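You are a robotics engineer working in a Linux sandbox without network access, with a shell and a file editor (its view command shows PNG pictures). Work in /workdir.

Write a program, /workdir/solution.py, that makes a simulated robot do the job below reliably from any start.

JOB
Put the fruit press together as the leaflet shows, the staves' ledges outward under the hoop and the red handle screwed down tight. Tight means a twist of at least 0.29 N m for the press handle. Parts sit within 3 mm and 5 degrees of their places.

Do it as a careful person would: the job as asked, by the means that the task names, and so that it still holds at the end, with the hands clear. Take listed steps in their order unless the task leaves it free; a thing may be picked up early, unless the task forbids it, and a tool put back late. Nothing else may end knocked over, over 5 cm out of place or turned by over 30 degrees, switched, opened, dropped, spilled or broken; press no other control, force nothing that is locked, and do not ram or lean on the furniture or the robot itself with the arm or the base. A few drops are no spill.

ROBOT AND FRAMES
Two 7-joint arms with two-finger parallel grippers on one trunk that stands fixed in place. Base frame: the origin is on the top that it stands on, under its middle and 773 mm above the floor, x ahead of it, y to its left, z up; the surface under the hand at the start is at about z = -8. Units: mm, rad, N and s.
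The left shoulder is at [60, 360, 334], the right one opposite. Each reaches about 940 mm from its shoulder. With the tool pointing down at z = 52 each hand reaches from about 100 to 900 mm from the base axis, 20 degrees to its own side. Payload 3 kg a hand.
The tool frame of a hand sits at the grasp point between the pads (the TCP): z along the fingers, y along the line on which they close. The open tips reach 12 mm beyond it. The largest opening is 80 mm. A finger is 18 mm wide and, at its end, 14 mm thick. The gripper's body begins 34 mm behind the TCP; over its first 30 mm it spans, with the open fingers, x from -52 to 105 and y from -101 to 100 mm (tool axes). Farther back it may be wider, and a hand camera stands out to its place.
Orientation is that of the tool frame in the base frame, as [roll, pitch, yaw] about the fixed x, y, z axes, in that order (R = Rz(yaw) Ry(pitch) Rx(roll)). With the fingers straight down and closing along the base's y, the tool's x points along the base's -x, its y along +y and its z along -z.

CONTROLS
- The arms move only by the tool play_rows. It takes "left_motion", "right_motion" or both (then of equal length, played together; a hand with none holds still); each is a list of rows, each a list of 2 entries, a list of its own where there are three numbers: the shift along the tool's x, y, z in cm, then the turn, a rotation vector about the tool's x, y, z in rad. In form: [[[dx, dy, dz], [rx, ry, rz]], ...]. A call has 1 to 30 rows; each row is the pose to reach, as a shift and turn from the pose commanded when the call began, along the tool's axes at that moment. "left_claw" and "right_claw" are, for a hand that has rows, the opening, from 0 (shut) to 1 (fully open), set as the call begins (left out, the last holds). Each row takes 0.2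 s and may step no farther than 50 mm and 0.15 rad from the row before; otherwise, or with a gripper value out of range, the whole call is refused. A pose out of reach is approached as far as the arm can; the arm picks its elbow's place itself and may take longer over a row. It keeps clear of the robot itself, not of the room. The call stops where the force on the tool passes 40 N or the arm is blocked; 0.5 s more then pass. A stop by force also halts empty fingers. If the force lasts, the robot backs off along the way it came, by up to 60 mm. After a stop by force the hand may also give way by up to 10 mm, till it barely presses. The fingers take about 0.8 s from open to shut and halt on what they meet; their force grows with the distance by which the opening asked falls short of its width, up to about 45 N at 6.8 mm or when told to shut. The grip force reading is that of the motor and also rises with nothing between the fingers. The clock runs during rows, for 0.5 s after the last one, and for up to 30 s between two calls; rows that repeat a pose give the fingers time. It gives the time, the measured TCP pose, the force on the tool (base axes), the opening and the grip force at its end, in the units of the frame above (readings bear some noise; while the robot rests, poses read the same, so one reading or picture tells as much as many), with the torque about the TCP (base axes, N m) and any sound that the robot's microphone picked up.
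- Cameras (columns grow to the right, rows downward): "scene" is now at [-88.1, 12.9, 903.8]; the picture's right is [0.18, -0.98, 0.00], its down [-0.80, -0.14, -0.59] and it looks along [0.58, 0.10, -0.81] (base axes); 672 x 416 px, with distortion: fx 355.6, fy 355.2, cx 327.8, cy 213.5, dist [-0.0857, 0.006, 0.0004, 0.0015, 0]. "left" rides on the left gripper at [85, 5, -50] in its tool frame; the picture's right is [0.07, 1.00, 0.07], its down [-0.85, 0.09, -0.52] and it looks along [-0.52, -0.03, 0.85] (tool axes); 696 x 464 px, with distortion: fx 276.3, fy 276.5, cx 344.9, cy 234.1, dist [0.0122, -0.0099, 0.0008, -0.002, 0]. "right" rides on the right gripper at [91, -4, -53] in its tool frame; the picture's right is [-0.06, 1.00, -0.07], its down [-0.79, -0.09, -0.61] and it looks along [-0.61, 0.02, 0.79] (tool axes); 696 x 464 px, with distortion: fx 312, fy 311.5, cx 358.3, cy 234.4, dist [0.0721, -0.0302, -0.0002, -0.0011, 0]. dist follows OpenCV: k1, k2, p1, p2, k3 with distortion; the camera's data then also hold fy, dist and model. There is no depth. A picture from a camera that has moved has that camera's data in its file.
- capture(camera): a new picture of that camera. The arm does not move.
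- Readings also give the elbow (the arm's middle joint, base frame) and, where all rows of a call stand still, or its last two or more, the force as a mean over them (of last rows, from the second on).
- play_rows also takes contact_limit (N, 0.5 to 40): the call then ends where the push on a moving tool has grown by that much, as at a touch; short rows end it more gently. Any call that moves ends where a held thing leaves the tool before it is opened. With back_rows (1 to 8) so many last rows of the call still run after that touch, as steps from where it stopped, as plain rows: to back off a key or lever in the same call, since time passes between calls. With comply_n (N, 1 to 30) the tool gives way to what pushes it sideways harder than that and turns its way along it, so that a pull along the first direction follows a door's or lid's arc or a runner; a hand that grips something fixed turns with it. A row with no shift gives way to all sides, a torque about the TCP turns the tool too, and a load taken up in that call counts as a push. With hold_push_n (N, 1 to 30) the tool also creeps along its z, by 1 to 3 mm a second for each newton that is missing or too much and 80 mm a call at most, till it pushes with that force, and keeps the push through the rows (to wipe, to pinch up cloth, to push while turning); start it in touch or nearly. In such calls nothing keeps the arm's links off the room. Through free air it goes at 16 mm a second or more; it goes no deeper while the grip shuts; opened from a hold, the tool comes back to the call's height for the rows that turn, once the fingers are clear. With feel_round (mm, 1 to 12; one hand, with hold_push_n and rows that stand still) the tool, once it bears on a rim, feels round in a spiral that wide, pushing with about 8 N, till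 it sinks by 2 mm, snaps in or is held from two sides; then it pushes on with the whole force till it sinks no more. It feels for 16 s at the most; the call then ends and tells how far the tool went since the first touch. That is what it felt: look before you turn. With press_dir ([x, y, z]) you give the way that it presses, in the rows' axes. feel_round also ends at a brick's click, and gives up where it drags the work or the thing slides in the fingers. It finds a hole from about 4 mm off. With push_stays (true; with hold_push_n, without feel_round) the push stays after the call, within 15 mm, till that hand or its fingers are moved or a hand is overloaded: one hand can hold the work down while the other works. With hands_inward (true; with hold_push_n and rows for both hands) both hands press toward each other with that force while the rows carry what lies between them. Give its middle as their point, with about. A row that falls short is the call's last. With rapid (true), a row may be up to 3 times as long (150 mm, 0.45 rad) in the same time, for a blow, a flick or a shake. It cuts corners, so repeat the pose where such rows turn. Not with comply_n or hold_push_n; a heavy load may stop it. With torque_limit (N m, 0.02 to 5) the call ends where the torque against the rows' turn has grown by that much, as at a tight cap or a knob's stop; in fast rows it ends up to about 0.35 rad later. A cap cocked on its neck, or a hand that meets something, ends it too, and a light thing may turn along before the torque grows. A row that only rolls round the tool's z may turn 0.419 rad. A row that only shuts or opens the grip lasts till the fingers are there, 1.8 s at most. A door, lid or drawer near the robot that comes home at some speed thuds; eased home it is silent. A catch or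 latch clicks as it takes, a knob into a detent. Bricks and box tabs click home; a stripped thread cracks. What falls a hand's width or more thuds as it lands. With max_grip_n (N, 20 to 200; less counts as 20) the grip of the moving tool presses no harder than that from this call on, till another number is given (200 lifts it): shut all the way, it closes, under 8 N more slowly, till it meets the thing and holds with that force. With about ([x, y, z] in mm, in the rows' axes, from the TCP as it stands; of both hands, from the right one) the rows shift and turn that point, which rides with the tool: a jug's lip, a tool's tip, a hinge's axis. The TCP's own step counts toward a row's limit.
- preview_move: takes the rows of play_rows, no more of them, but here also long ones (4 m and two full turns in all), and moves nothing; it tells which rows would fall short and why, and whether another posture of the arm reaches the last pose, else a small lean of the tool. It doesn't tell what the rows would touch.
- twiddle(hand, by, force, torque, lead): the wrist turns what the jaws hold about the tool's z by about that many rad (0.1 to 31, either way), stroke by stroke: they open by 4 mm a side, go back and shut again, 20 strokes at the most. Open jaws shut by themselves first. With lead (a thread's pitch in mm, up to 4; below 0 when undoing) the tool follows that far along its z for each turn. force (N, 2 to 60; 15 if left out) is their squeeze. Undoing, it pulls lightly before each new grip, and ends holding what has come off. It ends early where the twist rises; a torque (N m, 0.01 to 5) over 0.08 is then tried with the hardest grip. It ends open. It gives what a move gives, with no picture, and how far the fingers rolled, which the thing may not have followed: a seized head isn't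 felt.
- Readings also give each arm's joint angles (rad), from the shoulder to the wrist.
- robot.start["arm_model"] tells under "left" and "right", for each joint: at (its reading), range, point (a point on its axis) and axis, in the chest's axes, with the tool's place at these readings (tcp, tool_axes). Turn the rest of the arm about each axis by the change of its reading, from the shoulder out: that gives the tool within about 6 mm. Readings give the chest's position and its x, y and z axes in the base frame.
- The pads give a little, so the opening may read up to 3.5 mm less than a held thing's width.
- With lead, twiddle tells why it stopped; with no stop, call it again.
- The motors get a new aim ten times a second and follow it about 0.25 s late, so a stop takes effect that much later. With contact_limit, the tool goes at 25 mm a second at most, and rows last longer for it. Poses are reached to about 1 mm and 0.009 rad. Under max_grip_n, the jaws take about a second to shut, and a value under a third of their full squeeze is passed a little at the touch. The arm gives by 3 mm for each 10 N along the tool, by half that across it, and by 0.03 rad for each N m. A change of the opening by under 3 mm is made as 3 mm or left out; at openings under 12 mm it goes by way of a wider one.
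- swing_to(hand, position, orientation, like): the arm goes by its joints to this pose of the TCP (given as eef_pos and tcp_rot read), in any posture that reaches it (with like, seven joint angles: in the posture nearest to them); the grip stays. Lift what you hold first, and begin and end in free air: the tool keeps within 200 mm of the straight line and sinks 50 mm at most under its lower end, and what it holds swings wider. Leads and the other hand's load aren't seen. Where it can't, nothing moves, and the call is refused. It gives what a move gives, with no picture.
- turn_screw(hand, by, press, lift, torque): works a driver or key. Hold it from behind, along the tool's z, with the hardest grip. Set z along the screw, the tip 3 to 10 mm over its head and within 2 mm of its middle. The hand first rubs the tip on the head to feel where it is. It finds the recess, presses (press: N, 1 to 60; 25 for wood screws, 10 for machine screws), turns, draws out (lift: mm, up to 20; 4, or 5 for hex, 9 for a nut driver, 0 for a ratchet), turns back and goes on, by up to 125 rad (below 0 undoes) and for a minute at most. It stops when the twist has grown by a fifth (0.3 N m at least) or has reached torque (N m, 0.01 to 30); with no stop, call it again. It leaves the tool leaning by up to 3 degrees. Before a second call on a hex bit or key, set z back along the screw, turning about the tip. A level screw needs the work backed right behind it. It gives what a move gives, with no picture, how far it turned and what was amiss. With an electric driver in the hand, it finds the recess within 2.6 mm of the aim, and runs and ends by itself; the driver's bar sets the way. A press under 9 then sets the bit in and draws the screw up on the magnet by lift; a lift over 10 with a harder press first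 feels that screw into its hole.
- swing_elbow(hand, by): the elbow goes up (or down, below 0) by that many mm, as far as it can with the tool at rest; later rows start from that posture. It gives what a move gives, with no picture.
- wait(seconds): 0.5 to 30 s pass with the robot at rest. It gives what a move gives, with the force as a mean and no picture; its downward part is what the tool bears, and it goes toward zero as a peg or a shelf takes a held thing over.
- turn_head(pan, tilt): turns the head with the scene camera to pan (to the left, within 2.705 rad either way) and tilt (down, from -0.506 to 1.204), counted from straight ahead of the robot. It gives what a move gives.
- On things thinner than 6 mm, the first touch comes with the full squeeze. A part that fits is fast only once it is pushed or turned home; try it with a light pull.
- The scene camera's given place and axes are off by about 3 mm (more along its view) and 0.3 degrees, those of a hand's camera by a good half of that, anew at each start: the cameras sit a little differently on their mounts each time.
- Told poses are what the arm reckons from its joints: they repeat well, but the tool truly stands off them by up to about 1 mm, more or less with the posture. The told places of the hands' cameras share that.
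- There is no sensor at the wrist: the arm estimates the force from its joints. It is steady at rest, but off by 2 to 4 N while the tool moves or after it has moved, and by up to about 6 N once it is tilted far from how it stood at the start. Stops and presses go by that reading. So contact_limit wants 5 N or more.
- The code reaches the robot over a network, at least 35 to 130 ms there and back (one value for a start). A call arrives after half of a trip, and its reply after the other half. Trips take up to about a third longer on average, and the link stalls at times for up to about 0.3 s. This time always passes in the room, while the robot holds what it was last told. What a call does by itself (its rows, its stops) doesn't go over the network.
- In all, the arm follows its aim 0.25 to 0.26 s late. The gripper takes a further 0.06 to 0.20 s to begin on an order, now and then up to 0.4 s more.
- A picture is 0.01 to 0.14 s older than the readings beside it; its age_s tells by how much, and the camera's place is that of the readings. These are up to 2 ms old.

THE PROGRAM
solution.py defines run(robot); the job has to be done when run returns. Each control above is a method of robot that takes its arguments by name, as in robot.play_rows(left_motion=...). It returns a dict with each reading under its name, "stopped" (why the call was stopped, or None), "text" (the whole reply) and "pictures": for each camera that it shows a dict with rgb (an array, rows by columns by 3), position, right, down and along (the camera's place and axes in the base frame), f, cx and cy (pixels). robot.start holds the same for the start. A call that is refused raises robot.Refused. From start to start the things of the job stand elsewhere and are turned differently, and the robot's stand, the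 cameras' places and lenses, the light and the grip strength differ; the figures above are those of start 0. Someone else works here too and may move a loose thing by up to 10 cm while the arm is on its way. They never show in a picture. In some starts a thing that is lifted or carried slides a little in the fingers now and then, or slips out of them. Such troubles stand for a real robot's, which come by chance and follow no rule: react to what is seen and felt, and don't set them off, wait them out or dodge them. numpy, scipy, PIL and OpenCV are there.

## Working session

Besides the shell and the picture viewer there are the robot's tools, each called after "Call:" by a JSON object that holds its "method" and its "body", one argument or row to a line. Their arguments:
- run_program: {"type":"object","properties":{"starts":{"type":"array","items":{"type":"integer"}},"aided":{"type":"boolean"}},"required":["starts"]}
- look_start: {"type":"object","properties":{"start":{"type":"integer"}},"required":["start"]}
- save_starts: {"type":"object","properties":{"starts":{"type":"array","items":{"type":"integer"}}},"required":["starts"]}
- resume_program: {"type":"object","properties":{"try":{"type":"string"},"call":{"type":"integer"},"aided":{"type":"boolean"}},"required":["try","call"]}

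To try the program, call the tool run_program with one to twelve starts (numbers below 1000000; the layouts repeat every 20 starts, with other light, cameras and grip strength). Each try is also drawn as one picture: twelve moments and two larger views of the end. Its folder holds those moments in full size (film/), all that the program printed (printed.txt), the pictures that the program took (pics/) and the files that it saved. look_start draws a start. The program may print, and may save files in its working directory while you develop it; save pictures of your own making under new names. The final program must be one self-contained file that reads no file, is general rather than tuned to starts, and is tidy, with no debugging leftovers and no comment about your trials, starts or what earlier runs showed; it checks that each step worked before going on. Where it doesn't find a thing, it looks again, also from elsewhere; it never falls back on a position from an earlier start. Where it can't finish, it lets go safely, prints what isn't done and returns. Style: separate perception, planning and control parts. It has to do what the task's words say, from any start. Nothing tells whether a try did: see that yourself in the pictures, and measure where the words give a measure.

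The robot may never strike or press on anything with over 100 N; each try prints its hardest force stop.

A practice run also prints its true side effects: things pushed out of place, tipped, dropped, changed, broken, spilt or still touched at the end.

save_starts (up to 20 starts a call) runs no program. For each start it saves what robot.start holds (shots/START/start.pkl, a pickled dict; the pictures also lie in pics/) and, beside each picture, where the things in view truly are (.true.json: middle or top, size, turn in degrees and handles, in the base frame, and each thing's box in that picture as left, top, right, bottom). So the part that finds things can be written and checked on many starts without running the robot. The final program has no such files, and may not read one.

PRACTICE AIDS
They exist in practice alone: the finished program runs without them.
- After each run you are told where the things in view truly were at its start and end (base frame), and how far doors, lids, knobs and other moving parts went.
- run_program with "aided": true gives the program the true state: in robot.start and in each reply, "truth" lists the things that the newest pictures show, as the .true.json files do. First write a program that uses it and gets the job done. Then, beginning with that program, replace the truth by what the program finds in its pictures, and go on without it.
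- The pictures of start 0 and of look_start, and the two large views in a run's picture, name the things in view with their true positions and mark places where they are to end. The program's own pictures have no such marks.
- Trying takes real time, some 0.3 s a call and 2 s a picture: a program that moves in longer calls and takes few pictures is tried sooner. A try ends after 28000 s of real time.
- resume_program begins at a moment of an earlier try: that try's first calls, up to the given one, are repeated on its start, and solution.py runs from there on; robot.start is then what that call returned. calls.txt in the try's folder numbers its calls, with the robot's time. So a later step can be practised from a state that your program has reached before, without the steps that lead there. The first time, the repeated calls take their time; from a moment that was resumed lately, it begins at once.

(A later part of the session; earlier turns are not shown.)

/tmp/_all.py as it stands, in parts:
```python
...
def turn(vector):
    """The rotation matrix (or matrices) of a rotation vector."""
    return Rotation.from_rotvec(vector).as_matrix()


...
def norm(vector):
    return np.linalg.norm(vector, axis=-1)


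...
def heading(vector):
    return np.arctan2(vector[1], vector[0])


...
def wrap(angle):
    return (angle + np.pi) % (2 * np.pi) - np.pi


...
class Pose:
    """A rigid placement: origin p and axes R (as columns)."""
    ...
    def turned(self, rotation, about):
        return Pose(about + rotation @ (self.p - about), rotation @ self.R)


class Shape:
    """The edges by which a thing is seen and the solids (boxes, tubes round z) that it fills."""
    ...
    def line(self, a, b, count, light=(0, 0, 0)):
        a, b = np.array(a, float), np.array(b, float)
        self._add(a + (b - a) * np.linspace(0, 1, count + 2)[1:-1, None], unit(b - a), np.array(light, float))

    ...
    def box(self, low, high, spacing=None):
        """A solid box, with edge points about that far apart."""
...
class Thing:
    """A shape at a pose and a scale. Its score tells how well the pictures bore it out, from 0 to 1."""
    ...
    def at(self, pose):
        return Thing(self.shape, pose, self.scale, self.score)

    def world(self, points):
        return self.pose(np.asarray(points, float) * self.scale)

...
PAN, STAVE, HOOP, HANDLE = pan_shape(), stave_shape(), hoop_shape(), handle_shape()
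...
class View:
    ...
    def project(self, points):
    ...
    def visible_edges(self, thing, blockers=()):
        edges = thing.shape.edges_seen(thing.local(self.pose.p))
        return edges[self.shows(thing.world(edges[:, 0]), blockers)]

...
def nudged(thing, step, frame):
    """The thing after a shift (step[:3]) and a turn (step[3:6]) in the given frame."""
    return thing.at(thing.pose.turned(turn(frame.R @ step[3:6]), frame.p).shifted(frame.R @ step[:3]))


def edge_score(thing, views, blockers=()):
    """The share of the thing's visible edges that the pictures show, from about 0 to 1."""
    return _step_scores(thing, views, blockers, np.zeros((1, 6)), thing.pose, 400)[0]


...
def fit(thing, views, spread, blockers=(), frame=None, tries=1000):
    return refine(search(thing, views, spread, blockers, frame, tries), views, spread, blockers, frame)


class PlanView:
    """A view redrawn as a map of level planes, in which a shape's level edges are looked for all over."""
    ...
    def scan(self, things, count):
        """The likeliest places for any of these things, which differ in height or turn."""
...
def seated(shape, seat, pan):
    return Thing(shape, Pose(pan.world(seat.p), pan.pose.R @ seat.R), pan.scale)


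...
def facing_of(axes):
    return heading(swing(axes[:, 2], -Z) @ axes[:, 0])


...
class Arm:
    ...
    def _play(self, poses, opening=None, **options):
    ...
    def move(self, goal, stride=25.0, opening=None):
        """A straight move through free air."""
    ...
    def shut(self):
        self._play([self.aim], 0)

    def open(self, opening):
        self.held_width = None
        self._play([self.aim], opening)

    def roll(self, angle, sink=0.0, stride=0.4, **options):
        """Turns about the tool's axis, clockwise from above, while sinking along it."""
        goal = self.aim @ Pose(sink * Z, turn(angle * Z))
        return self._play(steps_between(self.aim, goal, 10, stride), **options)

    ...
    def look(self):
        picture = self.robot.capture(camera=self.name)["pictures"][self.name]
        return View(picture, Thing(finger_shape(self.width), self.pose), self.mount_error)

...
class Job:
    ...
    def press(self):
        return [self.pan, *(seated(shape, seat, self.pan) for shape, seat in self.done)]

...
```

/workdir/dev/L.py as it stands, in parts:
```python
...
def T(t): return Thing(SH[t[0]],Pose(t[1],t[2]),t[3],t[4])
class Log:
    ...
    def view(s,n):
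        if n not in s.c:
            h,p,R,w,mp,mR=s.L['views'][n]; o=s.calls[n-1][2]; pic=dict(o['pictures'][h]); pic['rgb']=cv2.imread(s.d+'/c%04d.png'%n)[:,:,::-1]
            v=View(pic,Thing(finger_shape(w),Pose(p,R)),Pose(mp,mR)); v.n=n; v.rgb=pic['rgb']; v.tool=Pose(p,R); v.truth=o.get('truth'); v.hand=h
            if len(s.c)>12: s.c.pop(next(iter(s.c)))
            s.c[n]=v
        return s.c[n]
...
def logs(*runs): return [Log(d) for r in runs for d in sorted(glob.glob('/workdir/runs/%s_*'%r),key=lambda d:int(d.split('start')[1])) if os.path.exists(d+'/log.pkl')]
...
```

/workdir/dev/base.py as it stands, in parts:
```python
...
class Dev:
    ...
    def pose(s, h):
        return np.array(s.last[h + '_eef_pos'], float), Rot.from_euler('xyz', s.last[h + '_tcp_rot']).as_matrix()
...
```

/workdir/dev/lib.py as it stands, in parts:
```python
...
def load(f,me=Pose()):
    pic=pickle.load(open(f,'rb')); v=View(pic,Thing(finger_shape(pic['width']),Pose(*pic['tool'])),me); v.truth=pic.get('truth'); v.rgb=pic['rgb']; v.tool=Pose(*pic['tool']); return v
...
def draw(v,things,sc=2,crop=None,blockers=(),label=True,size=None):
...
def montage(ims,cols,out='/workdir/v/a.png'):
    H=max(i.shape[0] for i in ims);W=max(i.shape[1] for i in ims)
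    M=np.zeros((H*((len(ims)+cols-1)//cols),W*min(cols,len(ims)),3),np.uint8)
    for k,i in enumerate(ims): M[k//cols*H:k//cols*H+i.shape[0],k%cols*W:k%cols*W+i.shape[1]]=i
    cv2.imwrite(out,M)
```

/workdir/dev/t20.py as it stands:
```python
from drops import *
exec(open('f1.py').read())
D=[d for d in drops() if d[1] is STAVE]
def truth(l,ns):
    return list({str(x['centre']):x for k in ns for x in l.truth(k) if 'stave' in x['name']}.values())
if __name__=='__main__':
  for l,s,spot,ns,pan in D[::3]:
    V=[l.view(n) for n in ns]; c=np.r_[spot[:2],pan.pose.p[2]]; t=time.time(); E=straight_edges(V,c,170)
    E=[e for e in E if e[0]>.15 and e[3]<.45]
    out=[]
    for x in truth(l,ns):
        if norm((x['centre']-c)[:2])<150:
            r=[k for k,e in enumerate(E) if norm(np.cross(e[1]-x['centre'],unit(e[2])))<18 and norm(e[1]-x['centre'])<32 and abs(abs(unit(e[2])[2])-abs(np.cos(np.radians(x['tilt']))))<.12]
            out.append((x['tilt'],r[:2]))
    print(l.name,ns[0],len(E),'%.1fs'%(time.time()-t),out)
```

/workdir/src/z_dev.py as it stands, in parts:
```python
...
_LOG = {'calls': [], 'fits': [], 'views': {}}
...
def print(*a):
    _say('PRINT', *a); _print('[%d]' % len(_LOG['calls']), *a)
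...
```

```bash
cd /workdir/dev; cat > t22.py <<'E'
from t20 import *
R=pickle.load(open('/tmp/R.pkl','rb')); ims=[]
for i,dt,rows,miss in R:
    l,s,spot,ns,pan=D[i]
    for r in rows:
        if not r['ok'] and r['score']>.5:
            g=Thing(STAVE,Pose(*r['t'][:2]),r['t'][2],r['score']); v=max((l.view(n) for n in ns),key=lambda v:len(v.visible_edges(g,[pan]))); ims.append(draw(v,[g],crop=75,size=250,label=1))
    if i in (24,28,34):
        for x in truth(l,ns):
            if (x['tilt'],round(norm((x['centre']-spot)[:2]))) in miss and x['tilt']>0:
                v=l.view(ns[0]); c=v.project(np.array(x['centre'],float)); ims.append(draw(v,[np.array([x['centre']],float)],crop=(c[0]-75,c[1]-75,c[0]+75,c[1]+75),size=250))
montage(ims,5)
import collections
for i,dt,rows,miss in R[2::3]:
    for r in rows:
        if r['ok'] and r['tilt']>20: print(i,r['tilt'],r['tf'],r['darks'])
E
python3 t22.py
```

```text
4 77 0 [[0.74, 0.66, 0.72], [-0.04, -0.02, -0.02], [], []]
4 84 0 [[], [], [0.01, -0.01, -0.03, -0.01], [-0.0, -0.01, -0.01, -0.01]]
4 84 3 [[0.02, -0.0, -0.0, -0.0], [-0.0, 0.01, -0.0, -0.03], [], []]
4 72 0 [[0.7, 0.72], [0.04, 0.48], [0.49, 0.16, 0.41], [0.61, 0.14, 0.34]]
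4 90 0 [[0.76, 0.69, 0.46, 0.67], [-0.03, -0.05, -0.04, -0.02], [], []]
10 90 1 [[0.71, 0.7, 0.53, 0.62], [-0.04, -0.0, -0.04, -0.1], [], []]
10 84 3 [[-0.01, -0.02, -0.07, -0.05], [-0.03, -0.02, -0.07, -0.03], [], []]
10 84 3 [[0.51, 0.07, 0.52], [0.59, 0.1, 0.49], [0.12, 0.49], [0.7, 0.59]]
22 89 2 [[], [], [0.38, 0.55, 0.39, 0.5], [-0.01, -0.03, -0.04, -0.01]]
22 113 2 [[-0.01, 0.0, -0.0, 0.0], [0.01, 0.0, -0.0, 0.01], [], []]
22 85 3 [[-0.02, -0.02, -0.01, -0.02], [-0.01, -0.03, -0.02, -0.03], [], []]
22 90 3 [[0.74, 0.05, 0.61], [0.79, 0.25, 0.66], [0.69, 0.77], [0.04, 0.58]]
22 84 0 [[], [], [-0.0, -0.05, -0.04, -0.03], [0.1, 0.01, 0.02, 0.04]]
28 90 2 [[], [], [0.74, 0.72, 0.67, 0.1], [-0.04, -0.05, -0.06, -0.03]]
28 121 1 [[], [], [-0.01, -0.02, -0.0, 0.01], [-0.07, -0.08, -0.05, -0.02]]
28 78 0 [[], [], [0.03, 0.0, 0.02, 0.04], [-0.04, -0.08, -0.05, -0.03]]
34 90 0 [[0.77, 0.69, 0.65, 0.75], [0.03, 0.07, 0.04, -0.04], [], []]
34 98 2 [[], [], [0.7, 0.71, 0.69, 0.76], [-0.02, -0.02, -0.02, -0.02]]
34 100 2 [[], [], [0.79, 0.72, 0.69, 0.72], [0.07, 0.02, -0.03, -0.01]]
34 104 2 [[-0.06, -0.04, -0.05, -0.03], [-0.0, 0.01, 0.03, 0.04], [], []]
34 61 3 [[-0.03, -0.06, -0.03, -0.03], [-0.01, -0.06, -0.02, -0.03], [], []]
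34 78 0 [[], [], [0.23, 0.22, 0.17, 0.2], [-0.04, -0.04, 0.02, 0.04]]
34 89 0 [[0.7, 0.63, 0.74, 0.69], [0.01, -0.06, -0.02, -0.38], [], []]
34 90 0 [[0.16, -0.01, 0.04, 0.59], [-0.13, -0.16, 0.02, -0.03], [], []]
```

View /workdir/v/a.png

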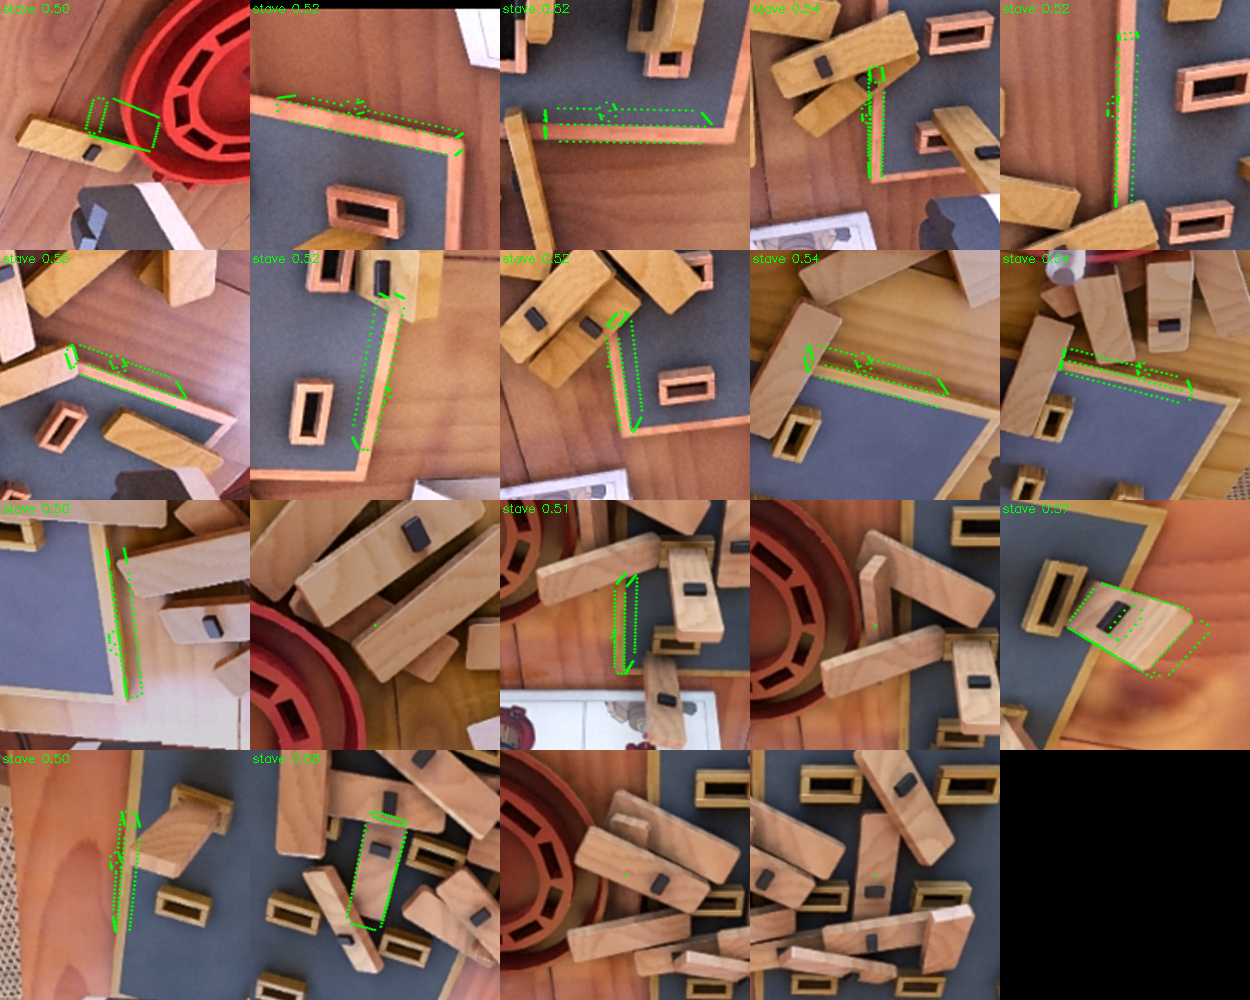

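```bash
cd /workdir/dev; cat > t23.py <<'E'
from t20 import *
def holder(a=5.0,b=13.6,w=5.0,h=15.):
    s=Shape('holder',h,20)
    for side in (-1,1):
        s.box((side*a,-b-w,0),(side*(a+w),b+w,h)); s.box((-a-w,side*b,0),(a+w,side*(b+w),h))
        for x,y,z,li in ((a,b,h,1),(a+w,b+w,h,0),(a+w,b+w,0,0)):
            s.line((side*x,-y,z),(side*x,y,z),9,li*side*X); s.line((-x,side*y,z),(x,side*y,z),4,li*side*Y)
    return s
ims=[]
for i in (3,5,15,19,33):
    l,s,spot,ns,pan=D[i]; V=[l.view(n) for n in ns]
    H=holder(); G=[Thing(H,Pose((pan.pose.p[2]+8)*Z,turn(a*Z)),pan.scale) for a in np.arange(16)*np.pi/16]
    F=[fit(g,V,(4,4,5,0,0,.15),tries=300) for g in PlanView(V[0],spot,200).scan(G,14)]
    print(np.round([f.score for f in F],2))
    F=sorted(F,key=lambda f:-f.score)[:3]
    for f in F:
        def arr(x):
            t=nudged(f,x,f.pose); t.shape=holder(*(np.array([5,13.6,5,15])+x[6:])); return t
        from scipy.optimize import minimize
        r=minimize(lambda y:-edge_score(arr(np.r_[y[:3],0,0,y[3]/20,y[4:]]),V),np.zeros(8),method='Powell',options=dict(maxfev=500,xtol=.03)); y=r.x
        print('  %.2f'%-r.fun,np.array([5,13.6,5,15])+y[4:],round((f.pose.p[2]+y[2]-pan.pose.p[2])/pan.scale,1))
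E
python3 t23.py
```

```text
[0.9  0.87 0.88 0.88 0.8  0.86 0.28 0.29 0.17 0.23 0.1  0.23 0.3  0.19]
  0.93 [ 4.45 13.08  5.85 11.12] 8.6
  0.90 [ 4.94 13.7   5.11 12.38] 7.5
  0.90 [ 4.64 13.44  5.7  10.37] 9.0
[0.81 0.84 0.88 0.89 0.84 0.83 0.17 0.17 0.11 0.28 0.23 0.24 0.24 0.27]
  0.91 [ 4.93 13.59  5.63 10.21] 9.7
  0.91 [ 4.92 13.8   5.24 11.48] 8.2
  0.90 [ 4.69 13.49  5.44  8.53] 11.0
[0.89 0.9  0.92 0.87 0.91 0.87 0.86 0.58 0.6  0.58 0.32 0.33 0.4  0.23]
  0.94 [ 5.16 13.93  5.09 10.91] 8.7
  0.93 [ 5.04 13.74  5.35 10.07] 9.7
  0.93 [ 5.15 13.85  4.83 11.28] 8.5
[0.92 0.9  0.88 0.9  0.74 0.76 0.76 0.71 0.31 0.29 0.41 0.37 0.15 0.32]
  0.94 [ 5.09 13.78  4.89 12.07] 9.0
  0.92 [ 4.93 13.85  4.77 12.7 ] 8.2
  0.92 [ 4.64 13.63  4.98 14.15] 6.9
[0.87 0.85 0.92 0.82 0.89 0.65 0.36 0.51 0.62 0.57 0.6  0.55 0.62 0.31]
  0.94 [ 5.32 13.88  5.16  9.95] 10.1
  0.90 [ 5.34 13.91  4.38 13.79] 6.5
  0.89 [ 5.18 13.89  5.04 11.62] 8.9
```

```bash
cd /workdir/dev; cat > t24.py <<'E'
from L import *
import collections
S=collections.defaultdict(list); P=collections.defaultdict(list); Hd=collections.defaultdict(list); C=collections.defaultdict(list)
for l in logs(*sys.argv[1:]):
    for f in l.fits:
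        if f[1]=='check_seated':
            a,b=T(f[3]),T(f[4]); S[a.shape.name].append((b.score,(b.middle-a.middle)[2]+3,np.degrees(b.tilt)))
        if f[1]=='track_pan': P[len(f[5])].append(f[4][4])
        if f[1]=='fit_held': Hd[f[4][0]].append(f[4][4])
        if f[1]=='look_closely': C[f[4][0]].append(f[4][4])
for k,v in S.items():
    v=np.array(v); print(k,'score',np.percentile(v[:,0],[0,10,50]),'dz',np.percentile(v[:,1],[0,50,100]),'tilt',v[:,2].max().round(1),'held',np.percentile(Hd[k],[0,50]),'close',np.percentile(C[k],[0,10,50]))
print({k:round(min(v),2) for k,v in sorted(P.items())})
for l in logs(*sys.argv[1:]):
    for f in l.fits:
        if f[4][0]=='handle' and f[1] in('look_closely',) and len(f[2])>1:
            V=[l.view(n) for n in f[2]]; h=T(f[4]); g=h.at(h.pose.turned(turn(np.pi*h.pose.x),h.middle))
            print(l.name,f[0],[round(fit(x,V[:1],(1,1,2,.1,.1,.1)).score,2) for x in (h,g)],end='; ')
E
python3 t24.py 018; ./lg 018_1 400 440 150 | tail -22
```

```text
drain plate score [0.67 0.7  0.74] dz [1.43 3.51 4.01] tilt 1.0 held [0.64 0.7 ] close [0.07 0.73 0.79]
stave score [0.59 0.68 0.74] dz [1.95 3.56 4.96] tilt 1.8 held [0.63 0.78] close [0.46 0.58 0.76]
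hoop score [0.43 0.54 0.66] dz [2.26 3.37 7.13] tilt 4.7 held [0.4  0.55] close [0.57 0.66 0.69]
pressing plate score [0.25 0.31 0.67] dz [2.48 3.2  3.34] tilt 3.0 held [0.67 0.72] close [0.53 0.65 0.68]
block score [0.55 0.58 0.61] dz [2.81 3.39 3.9 ] tilt 2.5 held [0.61 0.68] close [0.6  0.64 0.72]
washer score [0.63 0.64 0.7 ] dz [2.81 3.21 3.67] tilt 3.3 held [0.68 0.71] close [0.49 0.52 0.63]
handle score [0.53 0.56 0.62] dz [3.02 3.74 4.23] tilt 2.4 held [0.59 0.64] close [0.58 0.58 0.65]
{1: 0.83, 2: 0.82, 3: 0.78, 4: 0.76, 5: 0.79, 6: 0.77, 7: 0.79, 8: 0.77, 9: 0.72, 10: 0.73, 11: 0.71, 12: 0.67, 13: 0.62, 14: 0.63, 15: 0.65, 16: 0.64, 17: 0.64}
018_0 311 [np.float64(0.58), np.float64(0.54)]; 018_1 334 [np.float64(0.7), np.float64(0.59)]; 018_2 331 [np.float64(0.61), np.float64(0.56)]; 018_4 345 [np.float64(0.75), np.float64(0.66)]; 018_8 312 [np.float64(0.67), np.float64(0.57)]; 018_9 318 [np.float64(0.65), np.float64(0.57)]; [419] l 3 t=667 [578.4 -4.4 140.5] [-3.142 -0.009 -2.543] F [-1.9 1.1 9.0] Tz 0.12 w 26.2 41.2 q [-1.5 -1.3 1.7 1.8 1.3 1.4 0.5] 
[420] l 6 {que_limit: 0.45} t=669 [578.3 -3.9 140.3] [3.14 -0.005 2.958] F [-3.1 1.3 10.0] Tz 0.12 w 26.2 41.1 q [-1.5 -1.2 1.8 1.8 1.3 1.3 -0.2] 
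[421] l 6 {que_limit: 0.45} t=671 [578.6 -3.6 140.2] [-3.142 -0.002 2.17] F [-4.4 3.4 9.4] Tz 0.09 w 26.0 41.2 q [-1.5 -1.2 1.8 1.8 1.2 1.3 -1.0] 
[422] l 6 {que_limit: 0.45} t=673 [579.1 -3.5 139.9] [-3.14 -0.002 1.384] F [-1.1 4.4 8.8] Tz 0.15 w 26.0 40.8 q [-1.5 -1.1 1.9 1.8 1.2 1.2 -1.8] 
[423] l 6 {que_limit: 0.45} t=674 [579.6 -3.6 139.5] [-3.142 0.001 0.601] F [-0.2 -0.1 9.6] Tz 0.11 w 26.0 41.2 q [-1.5 -1.1 1.9 1.8 1.1 1.2 -2.5] 
[424] l 1 {left_claw: 1.0} t=676 [579.6 -3.5 139.4] [-3.142 0.001 0.599] F [0.2 0.1 0.7] Tz 0.07 w 79.9 0.1 q [-1.5 -1.1 1.9 1.8 1.1 1.2 -2.6] 
[425] l 2 t=677 [578.4 -3.4 139.5] [-3.142 0.001 0.599] F [0.6 0.1 0.6] Tz 0.17 w 79.9 0.1 q [-1.5 -1.1 1.9 1.8 1.1 1.2 -2.6] 
[426] l 8 t=679 [578.1 -3.8 140.0] [3.14 -0.004 -2.532] F [0.7 0.4 0.4] Tz -0.03 w 79.9 0.0 q [-1.5 -1.3 1.7 1.8 1.3 1.4 0.5] 
[427] l 1 {left_claw: 0.0} t=681 [578.5 -4.2 139.8] [3.14 -0.003 -2.546] F [3.6 -1.8 0.4] Tz -0.07 w 26.0 41.3 q [-1.5 -1.3 1.7 1.8 1.3 1.4 0.5] 
[428] l 3 t=682 [578.5 -4.3 139.8] [3.14 -0.003 -2.545] F [-2.2 1.6 9.3] Tz 0.01 w 26.0 41.6 q [-1.5 -1.3 1.7 1.8 1.3 1.4 0.5] 
[429] l 6 {que_limit: 0.45} t=684 [578.4 -3.8 139.7] [3.14 0.0 2.954] F [-2.8 2.3 10.0] Tz 0.13 w 26.0 41.0 q [-1.5 -1.2 1.8 1.8 1.3 1.3 -0.2] 
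[430] l 6 {que_limit: 0.45} t=686 [578.7 -3.5 139.5] [3.141 0.0 2.171] F [-1.4 -0.2 8.8] Tz 0.25 w 26.0 40.6 q [-1.5 -1.2 1.8 1.8 1.2 1.3 -1.0] 
[431] l 6 {que_limit: 0.45} t=688 [578.9 -4.3 139.3] [-3.142 0.005 1.393] F [1.2 1.1 8.0] Tz 0.24 w 25.8 41.2 q [-1.5 -1.1 1.8 1.8 1.2 1.2 -1.8] 
[432] l 6 {que_limit: 0.45} t=690 [578.7 -4.2 139.1] [-3.142 0.003 0.609] F [-3.0 0.9 10.3] Tz 0.44 w 25.8 40.7 q [-1.5 -1.1 1.9 1.8 1.1 1.2 -2.5] 
[433] l 1 {left_claw: 1.0} t=692 [578.7 -4.0 139.0] [-3.142 0.003 0.607] F [0.2 1.0 1.1] Tz 0.07 w 79.9 0.2 q [-1.5 -1.1 1.9 1.8 1.1 1.2 -2.5] 
[434] l 2 t=693 [578.7 -4.0 139.0] [-3.141 0.004 0.599] F [0.2 1.3 1.1] Tz 0.07 w 79.9 0.0 q [-1.5 -1.1 1.9 1.8 1.1 1.2 -2.6] 
[435] l 8 t=695 [578.1 -3.8 138.7] [3.142 -0.005 -2.538] F [2.3 1.4 1.4] Tz 0.03 w 79.9 0.0 q [-1.5 -1.3 1.7 1.8 1.3 1.4 0.5] 
[436] l 1 {left_claw: 0.0} t=697 [578.4 -4.3 139.0] [3.141 -0.005 -2.54] F [3.2 0.3 1.9] Tz 0.16 w 25.8 41.3 q [-1.5 -1.3 1.7 1.8 1.3 1.4 0.5] 
[437] l 3 t=698 [578.4 -4.3 139.0] [3.141 -0.005 -2.54] F [-0.7 2.3 10.4] Tz 0.16 w 25.8 41.2 q [-1.5 -1.3 1.7 1.8 1.3 1.4 0.5] 
[438] l 6 {que_limit: 0.45} t=700 [578.1 -3.8 139.1] [-3.141 -0.002 2.969] F [-0.5 0.7 9.0] Tz 0.5 w 25.8 40.9 q [-1.5 -1.2 1.8 1.8 1.3 1.3 -0.2] 
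[439] l 2 t=701 [578.1 -3.8 139.1] [-3.141 0.0 2.917] F [-0.8 0.8 9.3] Tz 0.57 w 25.8 40.6 q [-1.5 -1.2 1.8 1.8 1.3 1.3 -0.3] 
[440] l 2 t=702 [578.1 -3.7 139.1] [3.141 0.0 2.869] F [-1.7 1.1 9.0] Tz 0.4 w 25.8 41.1 q [-1.5 -1.2 1.8 1.8 1.3 1.3 -0.3] 
```

```bash
cd /workdir/dev; cat > t25.py <<'E'
from L import *
for l in logs(*sys.argv[1:]):
    ks=[k for k,c in enumerate(l.calls) if 'torque_limit' in c[1]]
    if not ks: continue
    h='left' if 'left_motion' in l.calls[ks[0]][1] else 'right'
    a=0; out=[]
    for k in range(ks[0],len(l.calls)):
        n,kw,o=l.calls[k]; p=l.calls[k-1][2]
        if n=='play_rows' and o[h+'_finger_force']>10 and p.get(h+'_finger_force',0)>10:
            d=wrap(p[h+'_tcp_rot'][2]-o[h+'_tcp_rot'][2])
            if d>.02: a+=d; out.append((a,o[h+'_torque'][2],bool(o['stopped'])))
    yaw=[np.degrees(heading(f[4][2][:,0])) for f in l.fits if f[4][0]=='pan'][-2:]
    t=np.array(out); free=t[t[:,0]<a-4,1]
    print(l.name,'%.1f half turns, pan %.1f, free %.2f+-%.2f max %.2f'%(a/np.pi,yaw[1]-yaw[0],free.mean(),free.std(),free.max()),' '.join('%.2f:%.2f%s'%(x-a,y,'*'*s) for x,y,s in out if x>a-3))
E
python3 t25.py 018 015; grep -h "handle" ../runs/018_start1/*.txt | head -3 | cut -c1-200; ls ../runs/018_start1 | grep -v png
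```

```text
018_0 9.3 half turns, pan -2.8, free -0.02+-0.12 max 0.18 -2.65:-0.22 -1.87:0.05 -1.08:0.13 -0.62:-0.01* -0.59:0.38 -0.54:0.43 -0.49:0.58 -0.45:0.61 -0.39:0.44 -0.34:0.50 -0.29:0.43 -0.24:0.12 -0.19:0.11 -0.14:0.40 -0.10:0.47 -0.05:0.35 0.00:0.71
018_1 10.4 half turns, pan 1.7, free 0.11+-0.06 max 0.25 -2.92:0.25 -2.14:0.24 -1.36:0.44 -0.58:0.50 -0.53:0.57 -0.48:0.40 -0.43:0.37 -0.38:0.56 -0.33:0.51 -0.28:0.42 -0.22:0.45 -0.18:0.47 -0.12:0.40 -0.07:0.50 -0.03:0.57 0.00:1.07
018_2 9.0 half turns, pan -4.6, free -0.06+-0.07 max 0.11 -2.44:0.04 -1.65:0.06 -0.88:0.13 -0.09:0.26 -0.07:-0.02* -0.04:0.49 0.00:0.83
018_4 8.8 half turns, pan -0.2, free -0.10+-0.11 max 0.11 -2.66:-0.09 -1.88:-0.24 -1.10:0.05 -0.31:0.19 -0.07:-0.10* -0.04:0.57 0.00:0.75
018_8 9.8 half turns, pan -5.7, free 0.08+-0.06 max 0.18 -2.57:0.21 -1.79:0.32 -1.01:0.32 -0.23:0.44 -0.08:0.05* -0.04:0.30 0.00:0.76
018_9 8.7 half turns, pan -0.4, free -0.07+-0.12 max 0.15 -2.89:0.03 -2.10:0.17 -1.32:-0.01 -0.62:-0.13* -0.58:0.18 -0.53:-0.03 -0.48:0.35 -0.43:0.08 -0.38:-0.13 -0.32:-0.17 -0.28:0.35 -0.24:0.26 -0.19:0.65 -0.14:0.52 -0.09:0.50 -0.05:0.67 0.00:0.86
015_5 8.1 half turns, pan -0.1, free 0.09+-0.06 max 0.23 -2.55:0.15 -1.77:0.10 -0.99:0.34 -0.96:0.33 -0.92:0.41 -0.88:0.42 -0.84:0.30 -0.80:0.33 -0.75:0.30 -0.71:0.30 -0.68:0.23 -0.63:0.23 -0.60:0.23 -0.56:0.23 -0.52:0.25 -0.48:0.27 -0.44:0.26 -0.40:0.27 -0.36:0.30 -0.32:0.30 -0.28:0.29 -0.24:0.30 -0.20:0.31 -0.16:0.32 -0.12:0.28 -0.07:0.27 -0.04:0.38 0.00:0.35
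[23] fit find_flat_parts handle 0.68 [777.54 342.24   2.09] moved [-0.74  0.5   4.32] tilt 1.0 yaw 15.6
[23] fit find_flat_parts handle 0.68 [777.52 342.27   2.38] moved [-0.02  0.03  0.29] tilt 1.0 yaw 15.6
[23] fit find_flat_parts handle 0.45 [321.82 277.53 -15.59] moved [-3.45 -1.41 -6.08] tilt 10.2 yaw 136.4
calls.txt
film
log.pkl
log.txt
pics
printed.txt
solution.py
```

```bash
cd /workdir/dev; ./lg 018_9 330 460 120 | grep -n "claw: 1.0" | tail -5; python3 - <<'E'
from L import *
l=Log('018_9'); print(l.calls[398][2]['text'][:1500])
E
```

```text
44:[373] l 1 {left_claw: 1.0} t=580 [543.6 116.6 146.6] [-3.141 0.002 0.6] F [1.7 -0.8 1.1] Tz -0.1 w 79.9 0.0 q [1.1 0.3 -
53:[382] l 1 {left_claw: 1.0} t=594 [543.9 116.7 145.6] [3.14 0.003 0.598] F [2.3 -2.1 1.0] Tz -0.33 w 79.9 0.2 q [1.1 0.3 
62:[391] l 1 {left_claw: 1.0} t=610 [543.9 116.8 144.7] [3.138 0.001 0.602] F [1.5 -0.9 0.1] Tz -0.12 w 79.7 0.1 q [1.0 0.3
71:[400] l 1 {left_claw: 1.0} t=624 [543.9 117.1 143.8] [3.14 -0.002 0.602] F [0.6 -0.7 0.6] Tz 0.14 w 79.9 0.1 q [1.0 0.3 
91:[420] l 1 {left_claw: 1.0} t=647 [545.1 115.9 142.3] [3.138 0.004 1.607] F [0.1 0.1 0.9] Tz -0.03 w 79.7 0.0 q [1.2 0.4 
clock: 622.2
left_eef_pos: [544.1, 117.0, 144.0]
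left_tcp_rot: [3.139, -0.002, 0.604]
left_contact_force: [-2.8, 1.0, 10.7]
left_torque: [0.08, 0.03, 0.17]
left_width: 27.2
left_finger_force: 27.9
left_joint angles: [1.018, 0.318, -0.543, 2.25, 0.276, 0.634, -2.265]
left_elbow: [182.9, 241.0, 612.0]
right_eef_pos: [470.0, -500.4, 330.2]
right_tcp_rot: [3.14, -0.002, -1.569]
right_contact_force: [-1.2, -1.3, 0.2]
right_torque: [0.13, -0.03, 0.03]
right_width: 34.7
right_finger_force: 0.0
right_joint angles: [-0.288, -0.34, -0.038, 2.438, -0.017, 1.044, -1.888]
right_elbow: [33.1, -355.0, 659.0]
left joints allow a turn about the tool's z of: [1.571, -4.887]
chest position: [-0.0, -0.1, 334.1]
chest axes: [[1.0, 0.0, 0.0002], [0.0, 1.0, 0.0], [-0.0002, 0.0, 1.0]]
head pan, tilt: [0.077, 0.787]
```

```bash
cd /workdir/dev; python3 exp.py 018_9 382 <<'E'
def exp(job):
    arm=job.arm=job.left; seat=job.to_do[0][1]; a=0
    def state():
        v=arm.look(); g=seated(HANDLE,seat,job.pan)
        job.pans[arm]=fit(job.pan,[v],(4,4,0,0,0,.25),[*job.press[1:],g],tries=600)
        g=seated(HANDLE,seat,job.pan); h=fit(g.at(Pose(g.pose.p,turn(facing_of(arm.pose.R)*Z))),[v],(1,1,4,0,0,.8),job.press)
        return 'pan %.1f handle-hand %.1f dz %.2f'%(np.degrees(heading(job.pan.pose.x)),np.degrees(wrap(heading(h.pose.x)-facing_of(arm.pose.R))),h.pose.p[2]-g.pose.p[2])
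    for stroke,parts in enumerate((3,6,12)):
        arm.roll(-3.14)
        for k in range(parts):
            arm.shut(); t0=arm.torque[2]; arm.roll(3.14/parts,.75/parts,.05); t1=arm.torque[2]; f=arm.force[2]
            arm._play([arm.aim]*3); t2=arm.torque[2]; arm.open(60); arm._play([arm.aim]*3); a+=3.14/parts
            print('%.2f shut %.2f end %.2f still %.2f open %.2f => %.2f F %.0f'%(a,t0,t1,t2,arm.torque[2],t2-arm.torque[2],f),state())
E
```

```text
(no output)
```

Call:
{"method": "resume_program", "body": {
  "try": "018_start9",
  "call": 382,
  "aided": true
}}

```text
start 9: the program ran to its end; ended at 759 s after 129 calls; force stops 0; side effects: the hand isn't clear of press ring; picture: runs/022_start9/film.png
truly, at the start (base frame, mm): fruit press pan middle [550.0, 115.0, 70.0], turned 70.0 degrees; press drain plate middle [536.0, 478.0, 29.0], turned -86.0 degrees; press stave middle [477.0, -273.0, 43.0], turned 88.0 degrees; press stave middle [450.0, -211.0, 43.0], turned 95.0 degrees; press stave middle [457.0, -107.0, 43.0], turned 110.0 degrees; press stave middle [536.0, -287.0, 43.0], turned 95.0 degrees; press stave middle [505.0, -206.0, 43.0], turned 83.0 degrees; press stave middle [520.0, -120.0, 43.0], turned 95.0 degrees; press stave middle [586.0, -275.0, 43.0], turned 88.0 degrees; press stave middle [607.0, -196.0, 43.0], turned 98.0 degrees; press stave middle [579.0, -98.0, 43.0], turned 111.0 degrees; press stave middle [673.0, -210.0, 43.0], turned 110.0 degrees; press hoop middle [359.0, 457.0, 3.0], turned -99.0 degrees; pressing plate middle [558.0, 352.0, 13.0], turned 159.0 degrees; round press block middle [670.0, 373.0, 5.0], turned 95.0 degrees; round press block middle [653.0, 435.0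, 5.0], turned 5.0 degrees
truly, at the end (base frame, mm): fruit press pan middle [550.0, 115.0, 70.0], turned 70.0 degrees; press drain plate middle [545.0, 117.0, 34.0], turned -81.0 degrees; press stave middle [598.0, 115.0, 48.0], turned 88.0 degrees; press stave middle [563.0, 168.0, 47.0], turned 160.0 degrees; press stave middle [589.0, 147.0, 48.0], turned 124.0 degrees; press stave middle [526.0, 68.0, 48.0], turned -20.0 degrees; press stave middle [586.0, 84.0, 48.0], turned 51.0 degrees; press stave middle [559.0, 67.0, 48.0], turned 16.0 degrees; press stave middle [491.0, 119.0, 48.0], turned -92.0 degrees; press stave middle [502.0, 151.0, 48.0], turned -128.0 degrees; press stave middle [501.0, 88.0, 48.0], turned -56.0 degrees; press stave middle [530.0, 169.0, 48.0], turned -164.0 degrees; press hoop middle [545.0, 119.0, 76.0], turned -111.0 degrees; pressing plate middle [545.0, 117.0, 79.0], turned 145.0 degrees; round press block middle [545.0, 118.0, 101.0], turned 49.0 degrees; round press block middle [545.0, 117.0, 114.0], turned -14.0 degrees
[7] 1.05 shut 0.02 end -0.18 still -0.27 open -0.26 => -0.01 F 1 pan -16.7 handle-hand -1.9 dz 2.52
[13] 2.09 shut -0.25 end 0.07 still -0.08 open -0.10 => 0.02 F 1 pan -28.9 handle-hand -1.2 dz 1.89
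[19] 3.14 shut -0.14 end -0.21 still -0.16 open -0.13 => -0.03 F 3 pan -20.2 handle-hand -1.7 dz 1.49
[26] 3.66 shut -0.10 end -0.08 still -0.16 open -0.13 => -0.03 F 1 pan -7.9 handle-hand 1.2 dz 2.10
[32] 4.19 shut -0.19 end -0.08 still -0.04 open 0.00 => -0.04 F 1 pan -10.4 handle-hand -35.4 dz 2.52
[38] 4.71 shut 0.04 end 0.05 still 0.05 open -0.21 => 0.26 F 4 pan -18.5 handle-hand -34.8 dz 1.97
[44] 5.23 shut -0.20 end -0.14 still -0.03 open 0.02 => -0.05 F 5 pan -29.9 handle-hand -34.5 dz 1.88
[50] 5.76 shut -0.01 end 0.03 still 0.03 open -0.02 => 0.05 F 3 pan -20.3 handle-hand -33.7 dz 1.28
[56] 6.28 shut 0.07 end 0.08 still 0.06 open 0.05 => 0.01 F 3 pan -20.2 handle-hand -33.5 dz 1.60
[63] 6.54 shut -0.19 end -0.15 still -0.16 open -0.09 => -0.07 F 0 pan -8.9 handle-hand -22.2 dz 2.27
[69] 6.80 shut -0.09 end -0.08 still -0.10 open -0.09 => -0.01 F 1 pan -9.2 handle-hand -7.8 dz 2.40
[75] 7.07 shut -0.11 end -0.14 still -0.14 open -0.13 => -0.01 F 0 pan -6.6 handle-hand 6.5 dz 2.91
[81] 7.33 shut -0.26 end -0.03 still -0.04 open -0.02 => -0.02 F 0 pan -6.2 handle-hand 22.2 dz 2.55
[87] 7.59 shut -0.02 end -0.04 still -0.02 open -0.03 => 0.01 F -0 pan -10.8 handle-hand -7.8 dz 1.97
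[93] 7.85 shut -0.04 end -0.07 still -0.08 open -0.12 => 0.04 F 0 pan -18.1 handle-hand 37.6 dz 2.80
[99] 8.11 shut -0.10 end -0.07 still -0.07 open -0.10 => 0.03 F 1 pan -19.7 handle-hand -10.1 dz 2.07
[105] 8.37 shut -0.08 end -0.08 still -0.10 open -0.13 => 0.03 F 1 pan -26.6 handle-hand 37.0 dz 1.92
[111] 8.63 shut -0.12 end -0.08 still -0.10 open -0.13 => 0.03 F 1 pan -20.2 handle-hand 37.2 dz 2.00
[117] 8.90 shut -0.13 end 0.02 still 0.02 open 0.00 => 0.02 F 1 pan -20.4 handle-hand 36.9 dz 2.41
[123] 9.16 shut 0.02 end 0.10 still 0.10 open 0.08 => 0.02 F 1 pan -20.3 handle-hand -9.4 dz 2.19
[129] 9.42 shut 0.11 end 0.00 still 0.00 open -0.03 => 0.03 F 2 pan -20.3 handle-hand -10.7 dz 1.66
last step None calls 129 real 642
```

```bash
cd /workdir/dev; python3 exp.py 018_9 382 <<'E'
def exp(job):
    arm=job.arm=job.left; seat=job.to_do[0][1]; a=0
    def state():
        v=arm.look(); g=seated(HANDLE,seat,job.pan); y=[x['yaw'] for x in _LOG['calls'][-1][2]['truth'] if 'pan' in x['name']]
        h=fit(g.at(Pose(g.pose.p,turn(facing_of(arm.pose.R)*Z))),[v],(1.5,1.5,4,0,0,.8),job.press)
        return 'pan %s h-h %.1f dz %.1f'%(y,np.degrees(wrap(heading(h.pose.x)-facing_of(arm.pose.R))),h.pose.p[2]-g.pose.p[2])
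    print(arm.pose.p[2]-12-job.pan.world(seat.p)[2])
    arm.move(Pose((*job.pan.pose.p[:2],job.pan.world(seat.p)[2]+12+5),arm.pose.R))
    for stroke,parts in enumerate((2,6,9)):
        arm.roll(-3.14)
        for k in range(parts):
            arm.shut(); w=arm.width; arm.roll(3.14/parts,.75/parts,.05); t1=arm.torque[2]; f=arm.force[2]
            arm._play([arm.aim]*3); t2=arm.torque[2]; arm.open(80); arm._play([arm.aim]*3); a+=3.14/parts
            print('%.2f w %.1f end %.2f still %.2f => %.2f'%(a,w,t1,t2,t2-arm.torque[2]),state())
E
```

```text
(no output)
```

Call:
{"method": "resume_program", "body": {
  "try": "018_start9",
  "call": 382,
  "aided": true
}}

```text
start 9: the program ran to its end; ended at 600 s after 5 calls; force stops 0; side effects: press handle is still touched; picture: runs/023_start9/film.png
truly, at the start (base frame, mm): fruit press pan middle [550.0, 115.0, 70.0], turned 70.0 degrees; press drain plate middle [536.0, 478.0, 29.0], turned -86.0 degrees; press stave middle [477.0, -273.0, 43.0], turned 88.0 degrees; press stave middle [450.0, -211.0, 43.0], turned 95.0 degrees; press stave middle [457.0, -107.0, 43.0], turned 110.0 degrees; press stave middle [536.0, -287.0, 43.0], turned 95.0 degrees; press stave middle [505.0, -206.0, 43.0], turned 83.0 degrees; press stave middle [520.0, -120.0, 43.0], turned 95.0 degrees; press stave middle [586.0, -275.0, 43.0], turned 88.0 degrees; press stave middle [607.0, -196.0, 43.0], turned 98.0 degrees; press stave middle [579.0, -98.0, 43.0], turned 111.0 degrees; press stave middle [673.0, -210.0, 43.0], turned 110.0 degrees; press hoop middle [359.0, 457.0, 3.0], turned -99.0 degrees; pressing plate middle [558.0, 352.0, 13.0], turned 159.0 degrees; round press block middle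 [670.0, 373.0, 5.0], turned 95.0 degrees; round press block middle [653.0, 435.0, 5.0], turned 5.0 degrees
truly, at the end (base frame, mm): fruit press pan middle [550.0, 115.0, 70.0], turned 70.0 degrees; press drain plate middle [545.0, 117.0, 34.0], turned -81.0 degrees; press stave middle [598.0, 115.0, 48.0], turned 88.0 degrees; press stave middle [563.0, 168.0, 47.0], turned 160.0 degrees; press stave middle [589.0, 147.0, 48.0], turned 124.0 degrees; press stave middle [527.0, 68.0, 48.0], turned -20.0 degrees; press stave middle [586.0, 84.0, 48.0], turned 51.0 degrees; press stave middle [559.0, 67.0, 48.0], turned 16.0 degrees; press stave middle [491.0, 119.0, 48.0], turned -92.0 degrees; press stave middle [502.0, 151.0, 48.0], turned -128.0 degrees; press stave middle [501.0, 88.0, 48.0], turned -56.0 degrees; press stave middle [530.0, 169.0, 48.0], turned -164.0 degrees; press hoop middle [545.0, 119.0, 76.0], turned -111.0 degrees; pressing plate middle [544.0, 117.0, 79.0], turned 163.0 degrees; round press block middle [545.0, 117.0, 101.0], turned 70.0 degrees; round press block middle [545.0, 117.0, 114.0], turned 9.0 degrees
[0] 4.724561875587028
   return self._play(steps_between(self.aim, goal, 10, stride), **options)
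           ~~~~~~~~~~^^^^^^^^^^^^^^^^^^^^^^^^^^^^^^^^^^^^^^^^^^^^^^^^^^^^^^
  File "solution.py", line 814, in _play
    reply = self.robot.play_rows(**options)
  File "solution.py", line 1253, in call
    try: o = getattr(s._r, name)(**kw)
             ~~~~~~~~~~~~~~~~~~~^^^^^^
           ~~~~~~~~~~~~^^
Refused: the rows must be a list of 1 to 30 entries

last step None calls 5 real 5
```

```bash
cd /workdir/dev; ./lg 022_9 1 129 200 | grep "claw: 0}\|claw: 0.0" | cut -c1-140 | awk '{print $1,$7,$8,$9,$12,$20,$21}' | tr '\n' ';'; python3 L.py 1.2 4 022_9:19,26,32,56,63,75,93,129:230,220,490,460:raw
```

```text
[2] [544.2 117.2 142.0] -2.539] 27.4 27.8;[8] [544.2 116.9 141.7] 2.695] 27.4 27.8;[14] [544.1 116.5 141.5] 1.642] 27.4 28.0;[21] [544.3 116.9 141.6] -2.539] 27.2 28.1;[27] [544.3 116.8 141.4] -3.065] 27.2 27.9;[33] [544.3 116.7 141.4] 2.697] 27.2 28.0;[39] [544.3 116.6 141.6] 2.173] 27.2 27.9;[45] [544.1 116.3 141.5] 1.65] 27.2 27.3;[51] [543.8 116.2 141.4] 1.124] 27.0 27.7;[58] [544.3 116.9 140.3] -2.543] 28.0 28.2;[64] [544.1 116.7 140.0] -2.808] 28.0 28.4;[70] [544.3 116.9 139.9] -3.066] 28.0 27.7;[76] [544.2 117.1 139.8] 2.958] 28.0 28.2;[82] [544.0 116.8 139.7] 2.693] 28.0 28.1;[88] [544.2 116.9 139.6] 2.433] 28.0 28.3;[94] [544.3 116.9 139.6] 2.173] 28.0 27.7;[100] [544.3 116.8 139.5] 1.909] 28.0 28.2;[106] [544.1 116.7 139.4] 1.651] 28.0 28.2;[112] [544.1 116.6 139.4] 1.389] 28.0 27.8;[118] [544.0 116.6 139.3] 1.126] 28.0 28.0;[124] [543.9 116.6 139.3] 0.862] 28.0 28.3;
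```

View /workdir/v/a.png

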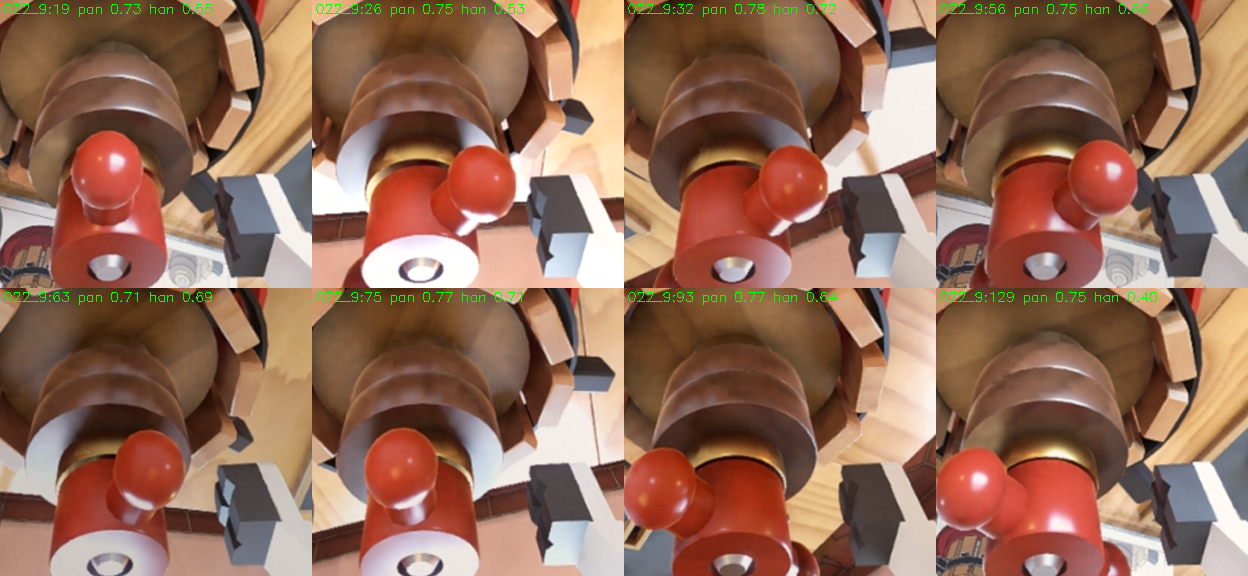

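```bash
cd /workdir; sed -i 's/enumerate((2,6,9))/enumerate((3,6,9))/' solution.py
```

```text
(no output)
```

Call:
{"method": "resume_program", "body": {
  "try": "018_start9",
  "call": 382,
  "aided": true
}}

```text
start 9: the program ran to its end; ended at 742 s after 113 calls; force stops 0; side effects: none; picture: runs/024_start9/film.png
truly, at the start (base frame, mm): fruit press pan middle [550.0, 115.0, 70.0], turned 70.0 degrees; press drain plate middle [536.0, 478.0, 29.0], turned -86.0 degrees; press stave middle [477.0, -273.0, 43.0], turned 88.0 degrees; press stave middle [450.0, -211.0, 43.0], turned 95.0 degrees; press stave middle [457.0, -107.0, 43.0], turned 110.0 degrees; press stave middle [536.0, -287.0, 43.0], turned 95.0 degrees; press stave middle [505.0, -206.0, 43.0], turned 83.0 degrees; press stave middle [520.0, -120.0, 43.0], turned 95.0 degrees; press stave middle [586.0, -275.0, 43.0], turned 88.0 degrees; press stave middle [607.0, -196.0, 43.0], turned 98.0 degrees; press stave middle [579.0, -98.0, 43.0], turned 111.0 degrees; press stave middle [673.0, -210.0, 43.0], turned 110.0 degrees; press hoop middle [359.0, 457.0, 3.0], turned -99.0 degrees; pressing plate middle [558.0, 352.0, 13.0], turned 159.0 degrees; round press block middle [670.0, 373.0, 5.0], turned 95.0 degrees; round press block middle [653.0, 435.0, 5.0], turned 5.0 degrees
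truly, at the end (base frame, mm): fruit press pan middle [547.0, 112.0, 70.0], turned 22.0 degrees; press drain plate middle [545.0, 117.0, 34.0], turned -130.0 degrees; press stave middle [578.0, 76.0, 48.0], turned 39.0 degrees; press stave middle [594.0, 137.0, 47.0], turned 112.0 degrees; press stave middle [597.0, 104.0, 48.0], turned 76.0 degrees; press stave middle [495.0, 98.0, 48.0], turned -68.0 degrees; press stave middle [548.0, 65.0, 48.0], turned 4.0 degrees; press stave middle [516.0, 73.0, 48.0], turned -33.0 degrees; press stave middle [510.0, 159.0, 48.0], turned -140.0 degrees; press stave middle [541.0, 171.0, 48.0], turned -176.0 degrees; press stave middle [493.0, 131.0, 48.0], turned -104.0 degrees; press stave middle [573.0, 163.0, 48.0], turned 148.0 degrees; press hoop middle [545.0, 120.0, 76.0], turned -159.0 degrees; pressing plate middle [544.0, 117.0, 79.0], turned 115.0 degrees; round press block middle [545.0, 117.0, 101.0], turned 21.0 degrees; round press block middle [545.0, 117.0, 114.0], turned -40.0 degrees
[0] 4.724561875587028
[9] 1.05 w 27.2 end -0.24 still -0.26 => -0.01 pan [70.0] h-h -1.2 dz 2.1
[15] 2.09 w 27.2 end -0.07 still -0.10 => 0.02 pan [70.0] h-h -1.5 dz 1.6
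[21] 3.14 w 27.2 end -0.05 still -0.07 => -0.04 pan [70.0] h-h -1.6 dz 1.5
[28] 3.66 w 27.2 end -0.29 still -0.28 => -0.02 pan [70.0] h-h -0.5 dz 1.2
[34] 4.19 w 27.2 end -0.06 still -0.11 => -0.04 pan [70.0] h-h -1.0 dz 1.4
[40] 4.71 w 27.2 end -0.28 still -0.25 => 0.06 pan [70.0] h-h -1.6 dz 1.3
[46] 5.23 w 27.2 end -0.04 still -0.08 => 0.01 pan [70.0] h-h -1.5 dz 0.5
[52] 5.76 w 27.2 end -0.36 still -0.33 => 0.04 pan [70.0] h-h -0.6 dz 1.2
[58] 6.28 w 27.2 end 0.02 still 0.02 => -0.01 pan [70.0] h-h -0.8 dz 0.8
[65] 6.63 w 27.2 end -0.01 still 0.00 => 0.03 pan [70.0] h-h -0.2 dz 0.5
[71] 6.98 w 27.2 end -0.09 still -0.08 => 0.04 pan [70.0] h-h -0.4 dz 0.2
[77] 7.33 w 27.2 end 0.00 still 0.03 => 0.18 pan [70.0] h-h -0.7 dz 0.5
[83] 7.68 w 27.2 end -0.05 still -0.19 => 0.19 pan [70.0] h-h 13.5 dz 0.6
[89] 8.02 w 26.7 end 0.01 still -0.24 => -0.17 pan [70.0] h-h 29.6 dz -0.0
[95] 8.37 w 26.7 end 0.68 still 0.46 => 0.61 pan [70.0] h-h 3.5 dz -0.2
[101] 8.72 w 27.2 end 0.78 still 0.87 => 0.85 pan [59.0] h-h 39.9 dz 0.4
[107] 9.07 w 27.4 end 0.70 still 0.71 => 0.92 pan [40.0] h-h -2.3 dz -0.1
[113] 9.42 w 27.4 end 0.88 still 0.81 => 0.89 pan [22.0] h-h -11.1 dz -0.1
last step None calls 113 real 433
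```

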